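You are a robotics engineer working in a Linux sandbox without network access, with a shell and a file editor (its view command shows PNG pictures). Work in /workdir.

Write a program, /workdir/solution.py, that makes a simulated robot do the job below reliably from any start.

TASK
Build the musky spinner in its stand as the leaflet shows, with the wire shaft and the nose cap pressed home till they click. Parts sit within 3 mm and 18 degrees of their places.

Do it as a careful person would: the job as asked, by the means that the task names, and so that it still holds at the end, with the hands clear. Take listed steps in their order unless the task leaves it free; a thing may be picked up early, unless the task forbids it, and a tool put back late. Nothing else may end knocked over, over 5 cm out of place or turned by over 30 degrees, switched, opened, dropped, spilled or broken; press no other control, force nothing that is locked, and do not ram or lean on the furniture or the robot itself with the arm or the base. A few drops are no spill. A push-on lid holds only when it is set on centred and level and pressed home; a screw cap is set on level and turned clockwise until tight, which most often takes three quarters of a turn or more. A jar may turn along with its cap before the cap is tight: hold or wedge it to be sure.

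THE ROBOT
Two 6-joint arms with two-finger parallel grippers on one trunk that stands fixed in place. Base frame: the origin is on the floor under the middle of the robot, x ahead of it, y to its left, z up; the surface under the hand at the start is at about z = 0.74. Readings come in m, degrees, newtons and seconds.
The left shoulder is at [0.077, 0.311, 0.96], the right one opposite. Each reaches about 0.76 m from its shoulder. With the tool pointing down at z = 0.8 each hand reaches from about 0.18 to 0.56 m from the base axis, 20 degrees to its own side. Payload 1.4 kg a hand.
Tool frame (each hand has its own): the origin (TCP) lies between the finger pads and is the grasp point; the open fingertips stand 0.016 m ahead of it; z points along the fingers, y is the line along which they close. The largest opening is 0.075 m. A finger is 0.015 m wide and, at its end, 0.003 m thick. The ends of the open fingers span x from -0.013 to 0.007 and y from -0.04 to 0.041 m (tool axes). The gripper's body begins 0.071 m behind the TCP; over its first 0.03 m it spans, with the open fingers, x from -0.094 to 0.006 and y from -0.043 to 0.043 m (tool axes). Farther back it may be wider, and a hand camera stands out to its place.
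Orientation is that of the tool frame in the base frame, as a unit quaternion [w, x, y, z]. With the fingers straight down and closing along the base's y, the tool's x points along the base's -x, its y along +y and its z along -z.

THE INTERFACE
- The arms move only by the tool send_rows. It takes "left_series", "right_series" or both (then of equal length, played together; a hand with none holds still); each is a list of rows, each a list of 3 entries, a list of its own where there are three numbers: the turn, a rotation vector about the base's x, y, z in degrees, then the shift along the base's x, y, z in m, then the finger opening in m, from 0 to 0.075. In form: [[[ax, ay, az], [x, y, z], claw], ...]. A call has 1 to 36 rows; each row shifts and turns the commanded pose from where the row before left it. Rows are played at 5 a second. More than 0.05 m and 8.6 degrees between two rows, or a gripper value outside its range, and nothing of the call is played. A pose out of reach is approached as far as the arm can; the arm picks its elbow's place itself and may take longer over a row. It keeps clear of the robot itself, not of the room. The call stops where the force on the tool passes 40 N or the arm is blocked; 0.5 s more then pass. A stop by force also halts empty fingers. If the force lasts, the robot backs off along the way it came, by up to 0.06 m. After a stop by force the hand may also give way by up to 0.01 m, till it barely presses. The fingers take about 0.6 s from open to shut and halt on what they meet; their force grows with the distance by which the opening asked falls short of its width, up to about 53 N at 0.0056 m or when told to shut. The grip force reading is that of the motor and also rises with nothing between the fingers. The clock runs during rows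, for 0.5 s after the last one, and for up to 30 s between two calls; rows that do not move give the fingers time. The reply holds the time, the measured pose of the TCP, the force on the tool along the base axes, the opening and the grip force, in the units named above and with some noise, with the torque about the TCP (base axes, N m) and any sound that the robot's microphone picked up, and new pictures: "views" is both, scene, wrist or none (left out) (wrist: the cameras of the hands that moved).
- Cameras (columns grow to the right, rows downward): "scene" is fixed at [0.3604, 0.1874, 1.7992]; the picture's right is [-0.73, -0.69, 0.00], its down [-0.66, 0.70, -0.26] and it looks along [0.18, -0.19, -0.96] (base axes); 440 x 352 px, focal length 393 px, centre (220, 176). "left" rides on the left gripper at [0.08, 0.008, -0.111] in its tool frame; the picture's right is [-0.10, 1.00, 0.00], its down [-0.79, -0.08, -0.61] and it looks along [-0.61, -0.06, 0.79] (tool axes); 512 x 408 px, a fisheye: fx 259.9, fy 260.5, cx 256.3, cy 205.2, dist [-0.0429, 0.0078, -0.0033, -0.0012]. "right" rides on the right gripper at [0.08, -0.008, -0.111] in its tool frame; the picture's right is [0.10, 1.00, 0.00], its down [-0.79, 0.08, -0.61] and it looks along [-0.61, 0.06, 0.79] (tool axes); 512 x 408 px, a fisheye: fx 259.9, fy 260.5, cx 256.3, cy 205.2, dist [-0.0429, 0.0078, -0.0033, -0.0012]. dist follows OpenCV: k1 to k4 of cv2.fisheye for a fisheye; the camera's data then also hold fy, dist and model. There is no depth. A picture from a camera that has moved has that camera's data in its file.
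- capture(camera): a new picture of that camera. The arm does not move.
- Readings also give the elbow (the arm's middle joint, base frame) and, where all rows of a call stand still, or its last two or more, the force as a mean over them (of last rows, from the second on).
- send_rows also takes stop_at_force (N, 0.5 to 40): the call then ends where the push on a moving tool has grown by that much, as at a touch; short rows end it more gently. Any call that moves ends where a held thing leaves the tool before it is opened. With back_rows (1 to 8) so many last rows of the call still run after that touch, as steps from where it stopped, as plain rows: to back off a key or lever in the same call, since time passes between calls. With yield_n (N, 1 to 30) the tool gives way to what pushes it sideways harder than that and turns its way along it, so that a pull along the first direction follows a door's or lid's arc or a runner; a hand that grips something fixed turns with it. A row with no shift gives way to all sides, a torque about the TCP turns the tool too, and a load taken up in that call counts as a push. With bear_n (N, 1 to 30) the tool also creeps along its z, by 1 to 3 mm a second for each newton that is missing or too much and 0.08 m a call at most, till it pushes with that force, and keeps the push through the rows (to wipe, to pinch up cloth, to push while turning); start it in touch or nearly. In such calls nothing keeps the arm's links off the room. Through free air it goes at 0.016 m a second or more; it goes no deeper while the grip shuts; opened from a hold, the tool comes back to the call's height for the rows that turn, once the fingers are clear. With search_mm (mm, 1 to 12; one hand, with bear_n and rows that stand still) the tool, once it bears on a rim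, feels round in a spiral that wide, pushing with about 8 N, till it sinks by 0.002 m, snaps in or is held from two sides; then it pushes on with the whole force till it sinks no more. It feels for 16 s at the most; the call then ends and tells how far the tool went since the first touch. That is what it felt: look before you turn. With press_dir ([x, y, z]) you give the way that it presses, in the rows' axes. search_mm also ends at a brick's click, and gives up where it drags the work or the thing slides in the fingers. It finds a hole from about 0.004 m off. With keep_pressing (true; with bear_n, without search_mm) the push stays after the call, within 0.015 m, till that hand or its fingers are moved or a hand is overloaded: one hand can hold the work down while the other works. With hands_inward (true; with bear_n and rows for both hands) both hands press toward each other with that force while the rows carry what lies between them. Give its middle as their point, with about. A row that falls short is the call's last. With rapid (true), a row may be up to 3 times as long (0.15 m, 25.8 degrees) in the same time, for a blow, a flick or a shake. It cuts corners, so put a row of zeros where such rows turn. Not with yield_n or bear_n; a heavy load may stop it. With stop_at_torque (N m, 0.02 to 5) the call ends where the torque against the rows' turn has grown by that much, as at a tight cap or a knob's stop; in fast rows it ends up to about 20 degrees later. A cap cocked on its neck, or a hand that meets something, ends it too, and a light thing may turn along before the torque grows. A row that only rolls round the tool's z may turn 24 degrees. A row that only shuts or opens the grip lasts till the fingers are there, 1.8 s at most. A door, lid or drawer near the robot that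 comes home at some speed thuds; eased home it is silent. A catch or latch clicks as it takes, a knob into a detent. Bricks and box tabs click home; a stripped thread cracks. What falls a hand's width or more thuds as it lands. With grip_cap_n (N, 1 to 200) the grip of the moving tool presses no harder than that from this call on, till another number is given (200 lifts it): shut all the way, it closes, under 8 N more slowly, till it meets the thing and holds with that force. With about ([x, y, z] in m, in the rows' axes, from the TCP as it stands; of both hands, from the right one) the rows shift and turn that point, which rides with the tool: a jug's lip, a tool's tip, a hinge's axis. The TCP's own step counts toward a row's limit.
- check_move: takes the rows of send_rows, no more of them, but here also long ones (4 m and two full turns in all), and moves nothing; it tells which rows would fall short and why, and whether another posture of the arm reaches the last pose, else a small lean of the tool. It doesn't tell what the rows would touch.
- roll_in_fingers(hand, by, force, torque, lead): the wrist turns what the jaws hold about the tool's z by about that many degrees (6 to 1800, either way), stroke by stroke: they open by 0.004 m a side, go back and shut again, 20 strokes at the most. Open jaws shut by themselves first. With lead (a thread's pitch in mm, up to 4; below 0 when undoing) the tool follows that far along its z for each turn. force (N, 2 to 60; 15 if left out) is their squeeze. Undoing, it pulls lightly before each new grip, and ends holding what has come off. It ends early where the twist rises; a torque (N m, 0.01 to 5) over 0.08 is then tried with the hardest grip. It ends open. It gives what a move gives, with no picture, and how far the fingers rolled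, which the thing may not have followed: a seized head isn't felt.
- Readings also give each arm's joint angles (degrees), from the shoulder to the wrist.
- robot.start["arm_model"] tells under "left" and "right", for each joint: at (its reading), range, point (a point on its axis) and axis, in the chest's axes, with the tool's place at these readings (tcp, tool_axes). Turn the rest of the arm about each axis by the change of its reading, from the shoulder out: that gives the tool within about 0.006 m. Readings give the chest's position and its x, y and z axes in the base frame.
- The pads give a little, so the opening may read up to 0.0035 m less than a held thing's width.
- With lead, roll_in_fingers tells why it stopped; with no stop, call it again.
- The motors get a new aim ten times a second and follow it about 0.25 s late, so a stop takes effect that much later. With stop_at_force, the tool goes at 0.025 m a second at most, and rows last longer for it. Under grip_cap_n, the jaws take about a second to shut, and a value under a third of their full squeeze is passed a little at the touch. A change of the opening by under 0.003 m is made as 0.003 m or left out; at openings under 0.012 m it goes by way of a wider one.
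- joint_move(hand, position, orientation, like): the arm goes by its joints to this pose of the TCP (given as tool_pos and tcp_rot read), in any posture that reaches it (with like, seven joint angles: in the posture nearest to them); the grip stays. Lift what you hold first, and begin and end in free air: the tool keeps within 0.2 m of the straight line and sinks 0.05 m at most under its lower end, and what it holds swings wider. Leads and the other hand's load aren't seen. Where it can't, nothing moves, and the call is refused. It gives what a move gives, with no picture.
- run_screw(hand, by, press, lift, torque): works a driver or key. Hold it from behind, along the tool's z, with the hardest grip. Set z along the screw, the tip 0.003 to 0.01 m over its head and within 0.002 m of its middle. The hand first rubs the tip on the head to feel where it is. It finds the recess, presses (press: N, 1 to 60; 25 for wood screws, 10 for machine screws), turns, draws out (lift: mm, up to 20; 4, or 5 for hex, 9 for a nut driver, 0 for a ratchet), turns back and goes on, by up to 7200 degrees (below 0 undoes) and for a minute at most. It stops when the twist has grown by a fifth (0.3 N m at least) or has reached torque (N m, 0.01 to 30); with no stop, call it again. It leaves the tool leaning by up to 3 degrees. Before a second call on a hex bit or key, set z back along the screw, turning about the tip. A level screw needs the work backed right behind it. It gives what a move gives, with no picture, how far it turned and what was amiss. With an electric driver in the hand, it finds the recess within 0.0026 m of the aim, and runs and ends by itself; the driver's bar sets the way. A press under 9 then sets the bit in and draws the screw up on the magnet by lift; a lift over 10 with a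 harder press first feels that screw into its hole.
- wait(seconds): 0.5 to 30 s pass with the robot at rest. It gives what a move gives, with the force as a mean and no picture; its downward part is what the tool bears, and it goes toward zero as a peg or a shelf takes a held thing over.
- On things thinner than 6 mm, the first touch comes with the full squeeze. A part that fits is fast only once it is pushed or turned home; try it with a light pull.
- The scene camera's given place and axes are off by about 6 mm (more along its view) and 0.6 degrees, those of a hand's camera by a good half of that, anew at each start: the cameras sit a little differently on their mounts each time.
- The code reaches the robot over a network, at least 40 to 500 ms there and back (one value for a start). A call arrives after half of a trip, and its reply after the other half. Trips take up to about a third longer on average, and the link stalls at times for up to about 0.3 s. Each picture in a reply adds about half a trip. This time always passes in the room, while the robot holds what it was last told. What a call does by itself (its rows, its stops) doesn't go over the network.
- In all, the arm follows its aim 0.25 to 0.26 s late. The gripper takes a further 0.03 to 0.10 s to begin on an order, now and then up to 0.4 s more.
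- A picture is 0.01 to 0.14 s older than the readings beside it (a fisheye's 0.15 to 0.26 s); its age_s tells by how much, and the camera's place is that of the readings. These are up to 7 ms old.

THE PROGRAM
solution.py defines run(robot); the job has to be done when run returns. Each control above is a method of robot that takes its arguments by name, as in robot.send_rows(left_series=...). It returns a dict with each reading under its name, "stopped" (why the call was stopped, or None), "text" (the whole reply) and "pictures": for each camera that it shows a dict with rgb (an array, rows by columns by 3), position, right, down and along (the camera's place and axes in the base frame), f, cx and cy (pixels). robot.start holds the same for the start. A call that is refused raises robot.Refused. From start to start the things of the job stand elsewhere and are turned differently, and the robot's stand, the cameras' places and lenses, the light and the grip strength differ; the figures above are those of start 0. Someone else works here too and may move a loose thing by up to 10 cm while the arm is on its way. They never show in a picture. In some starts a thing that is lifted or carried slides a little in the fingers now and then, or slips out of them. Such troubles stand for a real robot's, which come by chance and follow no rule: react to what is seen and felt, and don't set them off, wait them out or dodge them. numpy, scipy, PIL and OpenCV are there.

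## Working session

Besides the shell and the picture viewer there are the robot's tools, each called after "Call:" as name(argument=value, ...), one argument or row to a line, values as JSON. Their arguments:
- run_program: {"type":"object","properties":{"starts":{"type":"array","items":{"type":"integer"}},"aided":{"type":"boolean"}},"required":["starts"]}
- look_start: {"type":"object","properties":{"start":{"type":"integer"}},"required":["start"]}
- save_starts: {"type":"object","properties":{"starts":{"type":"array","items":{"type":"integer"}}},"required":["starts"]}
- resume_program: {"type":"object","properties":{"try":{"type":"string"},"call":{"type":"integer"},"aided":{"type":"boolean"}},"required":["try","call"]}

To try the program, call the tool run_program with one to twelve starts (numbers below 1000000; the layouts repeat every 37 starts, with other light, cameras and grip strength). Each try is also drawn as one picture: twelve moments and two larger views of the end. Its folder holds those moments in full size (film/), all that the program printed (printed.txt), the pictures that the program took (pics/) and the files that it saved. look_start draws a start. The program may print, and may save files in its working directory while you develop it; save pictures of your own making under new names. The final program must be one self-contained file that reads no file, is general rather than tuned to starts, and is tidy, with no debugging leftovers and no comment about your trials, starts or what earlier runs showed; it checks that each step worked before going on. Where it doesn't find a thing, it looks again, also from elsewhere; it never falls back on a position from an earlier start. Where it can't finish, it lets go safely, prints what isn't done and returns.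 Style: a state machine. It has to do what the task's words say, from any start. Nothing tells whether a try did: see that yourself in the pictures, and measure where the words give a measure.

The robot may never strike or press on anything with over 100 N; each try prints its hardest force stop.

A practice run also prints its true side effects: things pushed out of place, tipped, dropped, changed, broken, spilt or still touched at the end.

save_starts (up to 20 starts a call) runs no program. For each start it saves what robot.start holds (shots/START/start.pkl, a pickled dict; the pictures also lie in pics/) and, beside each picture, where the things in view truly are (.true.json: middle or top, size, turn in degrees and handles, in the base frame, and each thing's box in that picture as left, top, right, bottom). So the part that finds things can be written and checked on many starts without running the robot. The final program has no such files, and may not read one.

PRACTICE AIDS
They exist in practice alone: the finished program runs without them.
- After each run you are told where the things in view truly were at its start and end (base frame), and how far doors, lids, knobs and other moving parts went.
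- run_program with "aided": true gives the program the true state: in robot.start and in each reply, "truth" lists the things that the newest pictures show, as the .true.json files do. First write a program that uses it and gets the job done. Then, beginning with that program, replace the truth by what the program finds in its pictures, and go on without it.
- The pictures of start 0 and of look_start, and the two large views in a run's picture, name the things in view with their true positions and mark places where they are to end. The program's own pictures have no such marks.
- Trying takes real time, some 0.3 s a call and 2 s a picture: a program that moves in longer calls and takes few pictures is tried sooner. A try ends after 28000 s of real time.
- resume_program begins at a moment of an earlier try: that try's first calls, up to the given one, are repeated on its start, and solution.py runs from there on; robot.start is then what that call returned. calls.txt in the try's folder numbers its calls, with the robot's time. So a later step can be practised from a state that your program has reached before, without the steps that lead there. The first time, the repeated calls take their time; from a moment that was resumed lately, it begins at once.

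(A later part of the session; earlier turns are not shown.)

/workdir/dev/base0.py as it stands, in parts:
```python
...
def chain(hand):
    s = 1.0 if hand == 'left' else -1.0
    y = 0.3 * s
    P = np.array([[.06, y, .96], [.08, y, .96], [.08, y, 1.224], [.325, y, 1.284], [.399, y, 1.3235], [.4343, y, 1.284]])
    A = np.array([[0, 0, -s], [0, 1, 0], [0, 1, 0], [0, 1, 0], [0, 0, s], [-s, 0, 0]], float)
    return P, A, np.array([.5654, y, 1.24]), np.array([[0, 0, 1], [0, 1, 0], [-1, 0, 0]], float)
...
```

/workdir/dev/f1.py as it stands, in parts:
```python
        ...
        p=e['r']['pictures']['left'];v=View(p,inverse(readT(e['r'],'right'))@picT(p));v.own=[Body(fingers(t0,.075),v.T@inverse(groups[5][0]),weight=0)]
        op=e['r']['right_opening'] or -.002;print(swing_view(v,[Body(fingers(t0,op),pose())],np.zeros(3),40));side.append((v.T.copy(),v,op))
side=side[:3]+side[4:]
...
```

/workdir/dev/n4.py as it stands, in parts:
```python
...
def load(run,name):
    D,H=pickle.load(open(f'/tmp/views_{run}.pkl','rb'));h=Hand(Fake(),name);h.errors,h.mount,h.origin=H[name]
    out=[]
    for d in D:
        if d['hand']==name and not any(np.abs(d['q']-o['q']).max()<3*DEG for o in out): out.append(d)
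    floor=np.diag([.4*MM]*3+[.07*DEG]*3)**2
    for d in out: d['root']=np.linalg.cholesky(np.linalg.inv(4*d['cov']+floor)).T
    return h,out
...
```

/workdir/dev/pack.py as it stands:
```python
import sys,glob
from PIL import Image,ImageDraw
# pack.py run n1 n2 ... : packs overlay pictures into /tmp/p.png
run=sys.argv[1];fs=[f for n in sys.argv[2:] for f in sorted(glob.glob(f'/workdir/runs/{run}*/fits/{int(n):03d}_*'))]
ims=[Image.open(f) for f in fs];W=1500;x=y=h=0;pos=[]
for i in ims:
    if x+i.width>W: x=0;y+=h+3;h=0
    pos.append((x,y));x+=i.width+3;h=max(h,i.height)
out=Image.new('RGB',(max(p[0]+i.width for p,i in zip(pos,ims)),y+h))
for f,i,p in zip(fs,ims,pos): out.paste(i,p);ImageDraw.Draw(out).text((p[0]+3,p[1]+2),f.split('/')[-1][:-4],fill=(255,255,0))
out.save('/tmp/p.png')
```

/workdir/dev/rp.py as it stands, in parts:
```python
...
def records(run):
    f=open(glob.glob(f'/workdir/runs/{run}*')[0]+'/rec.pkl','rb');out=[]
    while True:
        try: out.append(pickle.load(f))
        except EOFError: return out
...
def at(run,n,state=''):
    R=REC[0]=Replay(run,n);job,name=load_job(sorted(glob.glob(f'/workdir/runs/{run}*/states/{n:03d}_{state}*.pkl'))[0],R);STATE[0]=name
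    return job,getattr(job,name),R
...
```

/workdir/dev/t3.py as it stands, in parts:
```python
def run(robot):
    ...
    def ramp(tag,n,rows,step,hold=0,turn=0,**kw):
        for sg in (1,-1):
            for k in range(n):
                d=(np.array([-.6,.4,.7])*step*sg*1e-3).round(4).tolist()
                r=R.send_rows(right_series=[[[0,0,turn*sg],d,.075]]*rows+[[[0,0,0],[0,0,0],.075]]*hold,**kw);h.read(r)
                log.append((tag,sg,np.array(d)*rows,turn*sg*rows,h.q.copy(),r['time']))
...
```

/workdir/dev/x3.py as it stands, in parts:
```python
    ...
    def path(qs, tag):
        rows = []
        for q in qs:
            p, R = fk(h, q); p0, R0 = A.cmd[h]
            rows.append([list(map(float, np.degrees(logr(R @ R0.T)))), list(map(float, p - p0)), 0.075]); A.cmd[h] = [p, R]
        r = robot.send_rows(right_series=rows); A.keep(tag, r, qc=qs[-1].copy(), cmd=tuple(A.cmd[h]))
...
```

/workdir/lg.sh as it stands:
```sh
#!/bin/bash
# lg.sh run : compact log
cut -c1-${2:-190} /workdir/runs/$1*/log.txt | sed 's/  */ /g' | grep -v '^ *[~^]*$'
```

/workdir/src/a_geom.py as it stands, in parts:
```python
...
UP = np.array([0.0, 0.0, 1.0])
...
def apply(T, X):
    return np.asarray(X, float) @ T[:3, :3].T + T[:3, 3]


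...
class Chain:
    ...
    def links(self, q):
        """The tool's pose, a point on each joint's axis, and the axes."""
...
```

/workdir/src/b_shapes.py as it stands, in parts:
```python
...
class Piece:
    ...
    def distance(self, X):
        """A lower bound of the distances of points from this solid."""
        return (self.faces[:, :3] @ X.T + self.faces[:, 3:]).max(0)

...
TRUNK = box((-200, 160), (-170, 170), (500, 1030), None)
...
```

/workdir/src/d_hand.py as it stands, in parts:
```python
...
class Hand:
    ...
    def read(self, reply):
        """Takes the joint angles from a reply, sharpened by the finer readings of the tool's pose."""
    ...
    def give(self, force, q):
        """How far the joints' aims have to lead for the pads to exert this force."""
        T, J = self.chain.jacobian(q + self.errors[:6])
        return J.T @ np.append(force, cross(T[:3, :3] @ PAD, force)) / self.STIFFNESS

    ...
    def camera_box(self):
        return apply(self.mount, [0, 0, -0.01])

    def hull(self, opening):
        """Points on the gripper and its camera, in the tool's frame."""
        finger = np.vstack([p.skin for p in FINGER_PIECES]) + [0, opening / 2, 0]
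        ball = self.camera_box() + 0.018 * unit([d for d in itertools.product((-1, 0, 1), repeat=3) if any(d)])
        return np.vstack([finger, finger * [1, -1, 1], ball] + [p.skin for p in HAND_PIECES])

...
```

```bash
cd /workdir/dev && cat > n7.py <<'EOF'
from rp import *
def parts(h,q):
    T,P,A=h.chain.links(q);hull=h.hull(.014);X=apply(T,hull);k=TRUNK.distance(X).argmin()
    cam=apply(T,h.camera_box())
    return 'q %s tcp %s cam %s nearest hull %s (%.0f) local %s | wrist %s %s'%(np.degrees(q).round(),(T[:3,3]*1e3).round(),(cam*1e3).round(),(X[k]*1e3).round(),TRUNK.distance(X).min()*1e3,(hull[k]*1e3).round(),(P[3]*1e3).round(),(P[5]*1e3).round())
for n in (92,121,144):
    job,st,R=at('028_start10',n,'press');h=job.hand;push=h.give(-UP,h.q)
    for F in (20,24,28): print(n,F,parts(h,h.aim+F*push))
for run in ('028_start8','028_start4','028_start13'):
  for f in sorted(glob.glob(f'/workdir/runs/{run}/states/*press*')):
    job,st,R=at(run,int(os.path.basename(f)[:3]),'press');h=job.hand;push=h.give(-UP,h.q);print(run,job.part.name,parts(h,h.aim+28*push))
L=records('028_start15');job,st,R=at('028_start15',62,'recover');h=job.bench.hands[0]
for n in (55,56,59): h.read(L[n][2]);print(n,parts(h,h.q))
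EOF
python n7.py; cd ..; grep -h "snap" -B1 runs/028_start{4,8,13}/log.txt | cut -c1-100; grep -c " press \[" runs/028_start{4,8,13}/log.txt
```

```text
92 20 q [ 35.  22. 150. -18.  88.  -2.] tcp [285. 135. 735.] cam [191. 221. 805.] nearest hull [187. 197. 801.] (27) local [  75.  -13. -110.] | wrist [234. 176. 970.] [273. 148. 872.]
92 24 q [ 35.  23. 151. -13.  88.  -2.] tcp [261. 153. 724.] cam [173. 234. 807.] nearest hull [185. 198. 810.] (28) local [  54.  -13. -110.] | wrist [231. 178. 965.] [261. 156. 862.]
92 28 q [ 35.  24. 151.  -9.  88.  -2.] tcp [237. 171. 716.] cam [156. 246. 812.] nearest hull [185. 155. 814.] (25) local [   8.  -46. -102.] | wrist [228. 180. 960.] [248. 165. 854.]
121 20 q [ 35.  22. 149. -19.  88.  -2.] tcp [294. 130. 737.] cam [197. 217. 803.] nearest hull [189. 198. 815.] (29) local [  75.  -13. -126.] | wrist [238. 175. 971.] [278. 145. 874.]
121 24 q [ 35.  24. 150. -15.  88.  -2.] tcp [270. 147. 726.] cam [180. 230. 805.] nearest hull [188. 197. 824.] (28) local [  54.  -13. -126.] | wrist [235. 177. 965.] [267. 154. 864.]
121 28 q [ 35.  25. 151. -11.  88.  -2.] tcp [246. 164. 717.] cam [163. 242. 809.] nearest hull [184. 199. 812.] (29) local [  43.  -13. -110.] | wrist [232. 180. 960.] [254. 162. 855.]
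144 20 q [ 35.  22. 147. -16.  88.  -3.] tcp [300. 126. 743.] cam [204. 213. 809.] nearest hull [191. 196. 818.] (31) local [  80.  -13. -126.] | wrist [243. 170. 976.] [284. 140. 879.]
144 24 q [ 35.  23. 148. -12.  88.  -3.] tcp [277. 143. 731.] cam [187. 225. 810.] nearest hull [187. 199. 825.] (29) local [  64.  -13. -126.] | wrist [241. 172. 971.] [273. 148. 869.]
144 28 q [ 35.  24. 149.  -8.  88.  -3.] tcp [254. 160. 722.] cam [170. 237. 813.] nearest hull [188. 197. 832.] (28) local [  43.  -13. -126.] | wrist [238. 174. 965.] [261. 157. 860.]
028_start8 wire shaft q [ 36.  25. 159. -21.  94.   7.] tcp [234. 183. 710.] cam [130. 251. 793.] nearest hull [176. 159. 802.] (16) local [   8.  -46. -102.] | wrist [203. 197. 952.] [232. 179. 848.]
028_start8 nose cap q [ 34.   1. 121.  49.  92.   7.] tcp [276. 154. 901.] cam [ 185.  214. 1003.] nearest hull [ 181.  186. 1012.] (21) local [  80.  -13. -126.] | wrist [ 280.  150. 1145.] [ 295.  141. 1037.]
028_start4 wire shaft q [ 35.  33. 153. -26.  87.   3.] tcp [249. 156. 690.] cam [155. 235. 778.] nearest hull [180. 192. 780.] (22) local [  43.  -13. -110.] | wrist [223. 187. 931.] [252. 164. 828.]
028_start4 nose cap q [ 37.  11. 113.  47.  94.  10.] tcp [302. 121. 887.] cam [210. 172. 996.] nearest hull [193. 167. 994.] (33) local [  99.   -4. -125.] | wrist [ 305.  115. 1131.] [ 319.  106. 1023.]
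028_start13 wire shaft q [ 33.  22. 155. -17.  86.  -1.] tcp [247. 168. 721.] cam [151. 251. 806.] nearest hull [190. 158. 817.] (30) local [   8.  -46. -102.] | wrist [221. 197. 962.] [250. 176. 859.]
55 q [-12.  -5. 100.  50.  90.  -0.] tcp [ 400.  374. 1038.] cam [ 259.  353. 1085.] nearest hull [ 268.  332. 1095.] (162) local [  80.  -13. -126.] | wrist [ 300.  352. 1260.] [ 362.  365. 1170.]
56 q [ 18. -23. 145.  34.  91.   8.] tcp [260. 232. 886.] cam [135. 268. 960.] nearest hull [205. 199. 978.] (45) local [   8.  -46. -102.] | wrist [ 207.  252. 1124.] [ 249.  239. 1023.]
59 q [ 18. -23. 145.  34.  91.   8.] tcp [260. 231. 886.] cam [135. 268. 960.] nearest hull [205. 198. 978.] (45) local [   8.  -46. -102.] | wrist [ 207.  251. 1123.] [ 249.  238. 1024.]
      [101] press [-115.22  -47.87   73.67] F [-0.7  0.8  2.4] lag [ 0.13  0.36 -0.03  0.05  0.4  -0
   [102] TEXT heard: snap
--
      [449] press [-114.2   -49.91  264.73] F [-1.2  0.   2.4] lag [-0.16  0.92  0.18 -0.28 -0.18 -0
   [450] TEXT heard: snap
--
      [104] press [-113.63  -46.82   73.36] F [-1.7  0.4  3.4] lag [ 0.07  0.47  0.24 -0.56  0.36 -0
   [105] TEXT heard: snap
--
[664] t=1621 cpu=229 press nose cap 
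   [665] TEXT heard: snap
--
      [90] press [-80.87 -58.15  79.73] F [-5.6  3.6  5.8] lag [ 0.08  1.42 -0.07 -0.32  0.8   0.  ]
   [91] TEXT heard: snap
runs/028_start4/log.txt:4
runs/028_start8/log.txt:3
runs/028_start13/log.txt:2
```

```bash
cd /workdir && ./lg.sh 028_start8 185 | grep -n "TROUBLE\|TEXT\|SLID\|STIR" | head -30; ./lg.sh 028_start8 185 | awk '/choose brass body/{f=1} f' | head -64
```

```text
39: [105] TEXT heard: snap
70: SLID [ 0.54 0.06 -2.04 0.11 12.14 -0.22]
72: SLID [ 0.68 -0.02 -1.73 0.03 2.49 -0.09]
79: [179] STIR 0.0018000000000000002 [-112.62 -46.54 267.17]
82: [182] TROUBLE the stand does not show where it should
87: SLID [-0.79 -0.03 2.8 0.01 -8.35 -0.02]
90: SLID [ 0.36 -0.05 -1.85 -0.01 8.56 0. ]
92: SLID [-0.05 -0.01 0.44 0.02 -3.4 -0.1 ]
103: [214] TEXT stopped in row 23 (right hand): the arm was blocked; the commanded pose is now the measured one
104: [215] TROUBLE stopped in row 23 (right hand): the arm was blocked; the commanded pose is now the measured one
109: SLID [ 0.4 -0.06 -1.33 -0.05 8.68 0.22]
115: SLID [-0.2 -0.09 -0.95 0. 6.37 0.24]
119: [236] TEXT stopped in row 20 (right hand): the arm was blocked; the commanded pose is now the measured one
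120: [237] TROUBLE stopped in row 20 (right hand): the arm was blocked; the commanded pose is now the measured one
133: SLID [ 0.22 -0.06 -1.09 -0.01 3.7 0.09]
140: [276] TROUBLE the right arm cannot reach
145: SLID [-1.33 0.05 3.58 -0. -6.03 0.06]
152: [296] STIR 0.0018000000000000002 [-115.55 -45.89 262.84]
181: SLID [-0.78 0.02 2.99 0.05 -5.35 -0.04]
215: [412] TROUBLE the large twin spoon is not where it was
226: [431] TEXT stopped in row 4 (right hand): the held thing left the tool; the commanded pose is now the measured one
227: [432] TROUBLE stopped in row 4 (right hand): the held thing left the tool; the commanded pose is now the measured one
234: [442] TROUBLE the large twin spoon is not where it was
261: SLID [-1.17 -0.11 1.69 0.15 -0.57 0.09]
267: [513] STIR 0.0018000000000000002 [-117.2 -46.68 265.02]
301: [578] STIR 0.0018000000000000002 [-115.54 -44.09 261.54]
347: [665] TEXT heard: snap
[377] t=898 cpu=119 choose brass body 
[377] t=898 cpu=121 fetch green bead right lean 50 cost 0.5 q [ 43. 24. 134. -16. 121. 36.]
 [378] register 133 [-0.1 -1.12 0.72] part 0.80(26) [ 0.02 -0.22 0. ]
 [385] held 0.65(20) [0.47 0. 0.32 0. 0.27 0. ] opening 12.5
[385] t=919 cpu=122 offer green bead 
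[387] t=928 cpu=122 align green bead 
 [389] obs foot [ -1.32 -4.24 280.37] tilt 0.7 part 0.74(19) [-0. 0.01 0.03] col 0.83(97)/0.88(185) [-0.82 -0.4 0.84] w 220 112deg
 [391] obs foot [ 0.34 1.28 276.06] tilt 0.3 part 0.74(19) [-0.01 0. -0.01] col 0.85(98)/0.89(186) [-0.19 -0.25 0.14] 
 [393] obs foot [ -0.91 1.48 268.83] tilt 0.5 part 0.74(19) [-0.01 0. -0.03] col 0.83(109)/0.88(186) [-0.15 0.05 0.33] 
 [395] obs foot [ -1.24 0.86 265.76] tilt 0.6 part 0.79(19) [-0.01 0.01 -0.04] col 0.84(113)/0.88(187) [ 0.27 -0.13 0.04] 
 [397] obs foot [ -0.3 -0.07 266.87] tilt 0.5 part 0.84(19) [-0.01 0.01 -0.02] col 0.84(111)/0.92(187) [ 0.21 -0.08 0.21] 
[397] t=936 cpu=124 thread green bead 
 [402] is_on offset [ 1.64 258.94] tug 3.9
[402] t=945 cpu=124 lower green bead 
[405] t=953 cpu=124 release green bead 
[407] t=957 cpu=124 check green bead 
 [409] check 1.00(16)/0.68(22) [-0.05 -0.85 -0.21 0.09 -0.02 0. ] yaw 50
[409] t=957 cpu=124 choose green bead 
 [412] search large twin spoon 0.45 2 [ 11.56 -224.4 16.77] tilt 93
 [412] measure large twin spoon 0.50(159)/0.38(127) [ -5.23 -222.22 15.99] tilt 93 [-0.4 1.36 -0.21 -1.61 -2.44 -1.44]
 [412] TROUBLE the large twin spoon is not where it was
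[412] t=974 cpu=130 recover large twin spoon 
[412] t=974 cpu=130 find large twin spoon 
 [416] search large twin spoon 0.83 2 [ 11.93 -221.17 14.98] tilt 112
[416] t=993 cpu=132 arrange large twin spoon 
[416] t=993 cpu=132 choose large twin spoon 
 [420] measure large twin spoon 0.74(146)/0.77(132) [ -3.23 -218.59 9.16] tilt 111 [ 0.36 -0.01 0.46 -0.49 0.69 -0.07]
[420] t=1012 cpu=139 fetch large twin spoon right SHIFT lean 83 cost 2.3 q [28. 47. 81. 28. 99. 6.]
 [422] register 230 [0.07 0.17 0.24] part 0.73(147) [-0.22 0.48 0.07]
 [430] held 0.55(145) [-1.25 -0.15 -0.85 -0.28 -1.11 0.23] opening 2.0
[430] t=1041 cpu=140 set_down large twin spoon 
 [431] TEXT stopped in row 4 (right hand): the held thing left the tool; the commanded pose is now the measured one
 [432] TROUBLE stopped in row 4 (right hand): the held thing left the tool; the commanded pose is now the measured one
[432] t=1044 cpu=140 recover large twin spoon 
[433] t=1045 cpu=140 set_down large twin spoon 
[438] t=1057 cpu=140 arrange large twin spoon 
[438] t=1057 cpu=140 choose large twin spoon 
 [442] search large twin spoon 0.03 2 [ 19.32 -20.09 19.03] tilt 1
 [442] measure large twin spoon 0.05(130)/0.00(130) [ 19.23 -20.29 35.97] tilt 1 [-0.02 -0.09 -0.12 0.68 -0.29 1.08]
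 [442] TROUBLE the large twin spoon is not where it was
[442] t=1074 cpu=143 recover large twin spoon 
[442] t=1074 cpu=143 find large twin spoon 
 [445] search large twin spoon 0.70 2 [ 20.79 -261.26 17.01] tilt 108
 [448] search large twin spoon 0.80 4 [ 47.46 -221.99 15.54] tilt 109
[448] t=1101 cpu=148 arrange large twin spoon 
[448] t=1101 cpu=148 choose large twin spoon 
 [452] measure large twin spoon 0.67(147)/0.80(115) [ 31.68 -217.76 9.99] tilt 110 [-0.33 -0.02 -0.03 -1.18 -1.12 0.12]
[452] t=1120 cpu=156 fetch large twin spoon left SHIFT lean 68 cost 3.2 q [44. 58. 70. 4. 98. -3.]
 [453] register 157 [ 0.17 -0.12 0.46] part 0.73(145) [0.02 0.05 0.24]
 [461] held 0.42(155) [ 0.11 0.22 0.08 -0.44 0.57 0.03] opening 2.0
[461] t=1144 cpu=156 set_down large twin spoon 
[468] t=1163 cpu=157 arrange large twin spoon 
[468] t=1163 cpu=157 choose large twin spoon 
 [470] measure large twin spoon 0.78(150)/0.77(145) [ -4.57 210.88 9.95] tilt 112 [-1.31 -0.25 -0.02 1.58 -0.99 -1.48]
[470] t=1174 cpu=160 fetch large twin spoon left SHIFT lean 100 cost 2.0 q [ 8. 47. 85. 47. 102. -84.]
 [472] register 118 [-0.01 -0.38 0.01] part 0.76(157) [ 0.34 -0.32 -0.3 ]
 [482] held 0.87(182) [-0.5 0.14 -0.35 0.27 -0.81 0.04] opening 10.8
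[482] t=1203 cpu=161 set_down large twin spoon 
[487] t=1215 cpu=161 arrange large twin spoon 
[487] t=1215 cpu=161 choose large twin spoon 
 [489] measure large twin spoon 0.92(141)/0.69(144) [-19.77 225.46 11.03] tilt 107 [ 0.1 -1.28 -0.89 -1.96 -1.03 -1. ]
[489] t=1227 cpu=162 fetch large twin spoon left lean 90 cost 2.9 q [ 6. 66. 50. 73. 103. -46.]
 [491] register 57 [ 0.67 -0.35 -0.32] part 0.67(156) [ 0.26 0.07 -0.09]
 [501] held 0.80(179) [-0.4 0.09 -0.28 -1.04 2.76 0.01] opening 10.8
```

```bash
cd /workdir && ./lg.sh 028_start8 175 | sed -n '64,104p;176,184p'; cd dev; python pack.py 028_start8 162 167 169 171 173 175 182 208 213 223
```

```text
[151] t=400 cpu=54 choose skirt 
[151] t=400 cpu=55 fetch bullet weight right lean 57 cost 0.8 q [57. 58. 77. -9. 96. 9.]
 [153] register 111 [-1.38 0.49 0.59] part 0.80(40) [-0.13 0.16 -0.02]
 [162] held 0.82(33) [ 0.61 0.11 0.41 0.15 0.19 -0.22] opening 14.6
[162] t=425 cpu=56 offer bullet weight 
[165] t=443 cpu=57 align bullet weight 
 SLID [ 0.54 0.06 -2.04 0.11 12.14 -0.22]
 [167] obs foot [ 2.88 -5.68 273.5 ] tilt 12.7 part 0.61(33)/0.52(21) [0.11 0.21 0.44] col 0.77(62)/0.91(144) [-1.28 -0.73 0.67] w 225 108deg
 SLID [ 0.68 -0.02 -1.73 0.03 2.49 -0.09]
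 [169] obs foot [ -0.65 -1.08 275.49] tilt 2.9 part 0.57(35)/0.67(18) [-0.21 -0.29 0.26] col 0.87(61)/0.92(144) [-0.08 -0.82 -0.08] 
 [171] obs foot [ -0.28 0.78 271.51] tilt 2.9 part 0.57(35)/0.82(17) [-0.25 -0.27 0.12] col 0.89(64)/0.95(144) [-0.13 -1.18 -0.3 ] 
 [173] obs foot [ -1.58 0.43 265.63] tilt 0.3 part 0.57(35)/0.76(17) [-0.1 -0.08 -0.08] col 0.97(68)/0.92(144) [-0.58 0.34 0.13] 
 [175] obs foot [ -1.35 -1.02 265.7 ] tilt 2.8 part 0.58(36)/0.82(17) [-0.17 -0.1 0.03] col 0.96(68)/0.92(145) [ 0.19 -0.23 0.07] 
 [177] obs foot [ 0.52 0.56 268.01] tilt 0.2 part 0.56(34)/0.72(18) [-0.02 -0.01 -0. ] col 0.91(67)/0.92(145) [0.12 0.86 0.04] 
[177] t=460 cpu=67 thread bullet weight 
 [179] STIR 0.0018000000000000002 [-112.62 -46.54 267.17]
hook observe failed AttributeError("'Job' object has no attribute 'seen'")
 [182] is_on offset [ 1.38 256.79] tug 0.0
 [182] TROUBLE the stand does not show where it should
[182] t=470 cpu=67 recover bullet weight 
 [187] measure stand 0.86(257)/0.89(255) [-114.5 -46.66 -0.33] tilt 0 [-0.05 -0.36 -0.33 -0.02 0.11 0. ]
[187] t=489 cpu=69 offer bullet weight 
[189] t=502 cpu=70 align bullet weight 
 SLID [-0.79 -0.03 2.8 0.01 -8.35 -0.02]
 [191] obs foot [ 5.78 -0.62 278.16] tilt 7.8 part 0.62(32)/0.57(23) [ 0.19 0.18 -0.27] col 0.87(60)/1.00(51) [-1.4 0.43 0. ] w 193 104deg
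 [193] obs foot [ 1.54 0.1 275.06] tilt 0.7 part 0.64(33)/0.40(25) [-0. -0.05 -0.13] col 0.87(61)/1.00(51) [ 0.25 -1.34 -0. ] 
 SLID [ 0.36 -0.05 -1.85 -0.01 8.56 0. ]
 [195] obs foot [ -1.54 0.12 270.11] tilt 9.0 part 0.57(33)/0.52(25) [-0.12 -0.23 0.29] col 0.84(65)/1.00(51) [ 0.14 -0.27 0. ] 
 SLID [-0.05 -0.01 0.44 0.02 -3.4 -0.1 ]
 [197] obs foot [ -0.39 2.66 267.28] tilt 3.0 part 0.66(33)/0.48(25) [-0.05 -0.06 -0.07] col 0.91(67)/1.00(50) [ 0.07 -0.19 -0. ] 
 [199] obs foot [ -1.72 0.25 266.34] tilt 2.4 part 0.62(34)/0.64(25) [-0.14 -0.17 0.06] col 0.93(67)/1.00(51) [-0.02 0.17 0. ] 
 [201] obs foot [ 1.48 -0.42 268.05] tilt 0.4 part 0.61(34)/0.58(24) [-0.04 -0.07 -0.01] col 0.96(67)/1.00(51) [ 0.19 0. -0. ] 
 [203] obs foot [ 2.44 -1.46 267.84] tilt 0.7 part 0.59(34)/0.57(23) [-0.07 -0.06 -0.05] col 0.96(67)/1.00(51) [-0.21 0.03 -0. ] 
 [205] obs foot [ 0.54 -2.12 265.08] tilt 0.3 part 0.58(34)/0.61(23) [0.04 0.02 0.01] col 0.99(68)/1.00(51) [-0.16 0.43 -0. ] 
 [207] obs foot [ -0.37 -0.27 266.95] tilt 0.2 part 0.61(34)/0.67(24) [ 0. -0.03 0.02] col 0.98(67)/1.00(51) [ 0.15 -0.07 0. ] 
[207] t=527 cpu=83 thread bullet weight 
 [211] obs foot [ -0.47 0.65 257.49] tilt 0.5 part 0.62(34)/0.60(25) [0.09 0.07 0.07] col 0.97(70)/1.00(48) [ 0.61 0.32 -0. ] 
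 [211] is_on offset [ 0.8 257.49] tug 0.0
[211] t=533 cpu=84 lower bullet weight 
 [214] TEXT stopped in row 23 (right hand): the arm was blocked; the commanded pose is now the measured one
 [215] TROUBLE stopped in row 23 (right hand): the arm was blocked; the commanded pose is now the measured one
[341] t=835 cpu=110 fetch brass body left lean 50 cost 0.9 q [-15. 14. 149. -28. 65. -21.]
 [342] register 175 [ 0.01 -0.75 0.45] part 0.92(43) [-0.06 0.09 -0.02]
 [351] held 0.85(27) [-1.42 0.01 -0.99 0.01 -0.08 -0. ] opening 12.0
[351] t=856 cpu=111 offer brass body 
[353] t=865 cpu=112 align brass body 
 SLID [-0.78 0.02 2.99 0.05 -5.35 -0.04]
 [355] obs foot [ 3.62 -4.15 274.04] tilt 5.3 part 0.73(26)/0.78(18) [ 0.33 -0.17 -0.15] col 0.96(70)/0.85(177) [0.4 0.7 0.19] w 218 112deg
 [357] obs foot [ -0.76 -0.81 274.09] tilt 0.5 part 0.81(26)/0.72(18) [ 0.17 -0.04 0.03] col 0.97(83)/0.91(177) [ 0.29 -0.98 0.76] 
 [359] obs foot [ 0.31 -1.11 271.23] tilt 0.6 part 0.85(27)/0.72(18) [ 0.11 0.02 -0.01] col 0.94(85)/0.92(176) [-0.01 0.57 0.15] 
```

View /tmp/p.png

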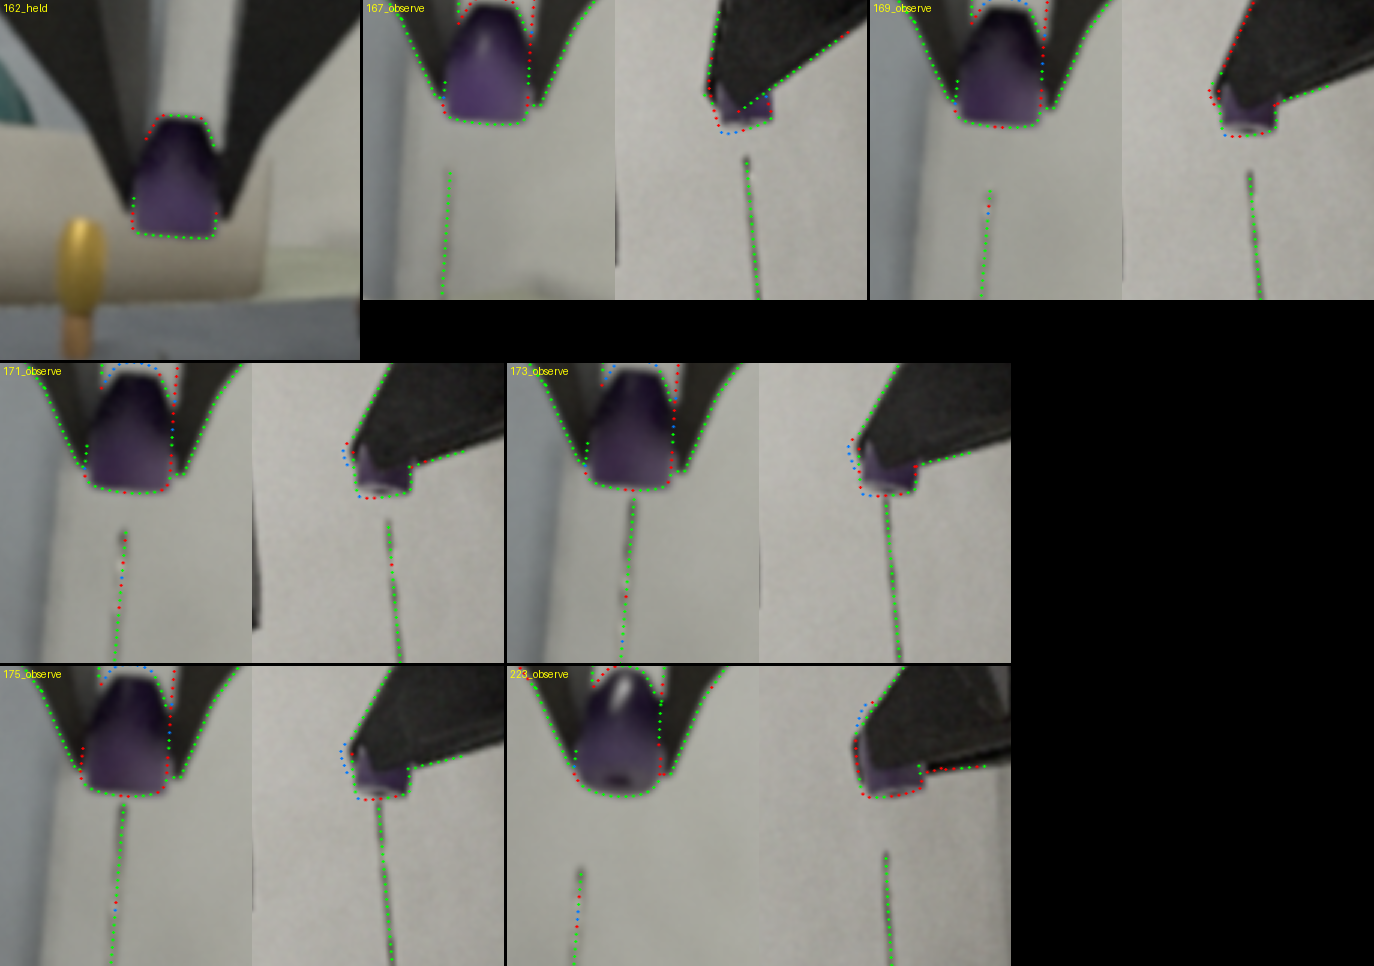

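```bash
cd /workdir/dev
python - <<'EOF'
from rp import *
L=records('027_start1');s=set()
for name,k,r in L:
    if name=='check_move':
        t=r['text'][:60]
        key=re.sub(r'[\d.]+','',r['text'])[:70]
        if key not in s: s.add(key);print(list(r.keys()),repr(r['text'][:330]))
        if len(s)>4: break
L=records('028_start8')
for n in (430,431,432,433): print(n,L[n][2]['right_opening'],L[n][2]['right_finger_force'],len(L[n][1].get('right_series',[])),[l for l in L[n][2]['text'].split('\n') if 'heard' in l or 'stopped' in l])
EOF
python pack.py 028_start8 422 430 461
```

```text
Traceback (most recent call last):
  File "<stdin>", line 2, in <module>
  File "/workdir/dev/rp.py", line 5, in records
    f=open(glob.glob(f'/workdir/runs/{run}*')[0]+'/rec.pkl','rb');out=[]
FileNotFoundError: [Errno 2] No such file or directory: '/workdir/runs/027_start1/rec.pkl'
```

View /tmp/p.png

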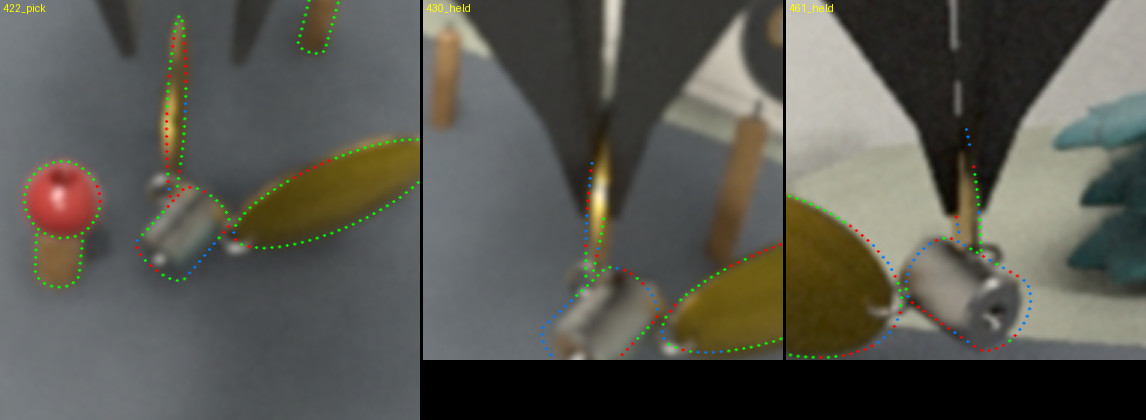

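```bash
cd /workdir/dev && ls ../runs/027_start1; head -c 1200 ../runs/027_start1/printed.txt; echo; python - <<'EOF'
from rp import *
L=records('028_start8')
for n in (430,431,432,433): print(n,L[n][2]['right_opening'],L[n][2]['right_finger_force'],len(L[n][1].get('right_series',[])),[l for l in L[n][2]['text'].split('\n') if 'heard' in l or 'stopped' in l])
for run in ('028_start8','028_start4','025_start1'):
  print(sorted({round(r[h+'_opening']*1e3,1) for n,k,r in records(run)[1:] for h in ('left','right') if r.get(h+'_opening',1)<.004}))
EOF
grep -n "check_move" *.py | head -4
```

```text
calls.txt
film
film.png
out.pkl
pics
printed.txt
solution.py

430 0.002 55.8 11 []
431 0.0 43.4 20 ['stopped in row 4 (right hand): the held thing left the tool; the commanded pose is now the measured one']
432 0.0 43.1 0 []
433 0.0 43.3 2 []
[0.0, 2.0, 2.2]
[1.8, 2.1, 2.3]
[2.2]
```

```bash
cd /workdir/dev && python - <<'EOF'
import pickle,re
o=pickle.load(open('../runs/027_start1/out.pkl','rb'));print(type(o),len(o));s=set()
for x in o:
    t=[y for y in (x if isinstance(x,(list,tuple)) else [x]) if isinstance(y,(str,dict))]
    key=re.sub(r'[\d.]+','',str(t))[:90]
    if key not in s and len(s)<5: s.add(key);print(str(t)[:420])
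EOF
grep -n "check_move" -A3 ../runs/027_start1/solution.py | head -12
```

```text
<class 'list'> 192
['right hand would fall short: row 25, 26, 27, 28, 29, 30, 31, 32, 33, 34, 35, 36 (row 25: the arm would meet the other arm; short by 0.009 m and 0.0 degrees; no clear posture reaches the last pose from here; it does with the tool turned by [10.0, -10.0, 4.0] degrees about the base axes)']
['right hand would fall short: row 30, 31, 32, 33, 34, 35, 36 (row 30: the arm would meet the other arm; short by 0.005 m and 1.0 degrees; no clear posture reaches the last pose from here; it does with the tool turned by [27.0, 8.0, 11.0] degrees about the base axes)']
['right hand would fall short: row 21, 22, 23, 24, 25, 26, 27, 28, 29, 30, 31, 32, 33, 34, 35, 36 (row 21: the arm would meet the other arm; short by 0.006 m and 0.0 degrees; another posture of the arm reaches the last pose)']
['right hand would fall short: row 24, 25, 26, 27, 28, 29, 30, 31, 32, 33, 34, 35, 36 (row 24: the arm would meet the other arm; short by 0.011 m and 1.0 degrees; no clear posture reaches the last pose from here)']
['right hand would fall short: row 33, 34, 35, 36 (row 33: the arm would meet the other arm; short by 0.01 m and 2.0 degrees; no clear posture reaches the last pose from here; it does with the tool turned by [15.0, 4.0, 0.0] degrees about the base axes)']
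2050:            r = robot.check_move(right_series=rows(R, qs)); out.append((L.q, qs, r['text']))
2051-            pickle.dump(out, open('out.pkl', 'wb'))
2052-    pickle.dump(out, open('out.pkl', 'wb'))
```

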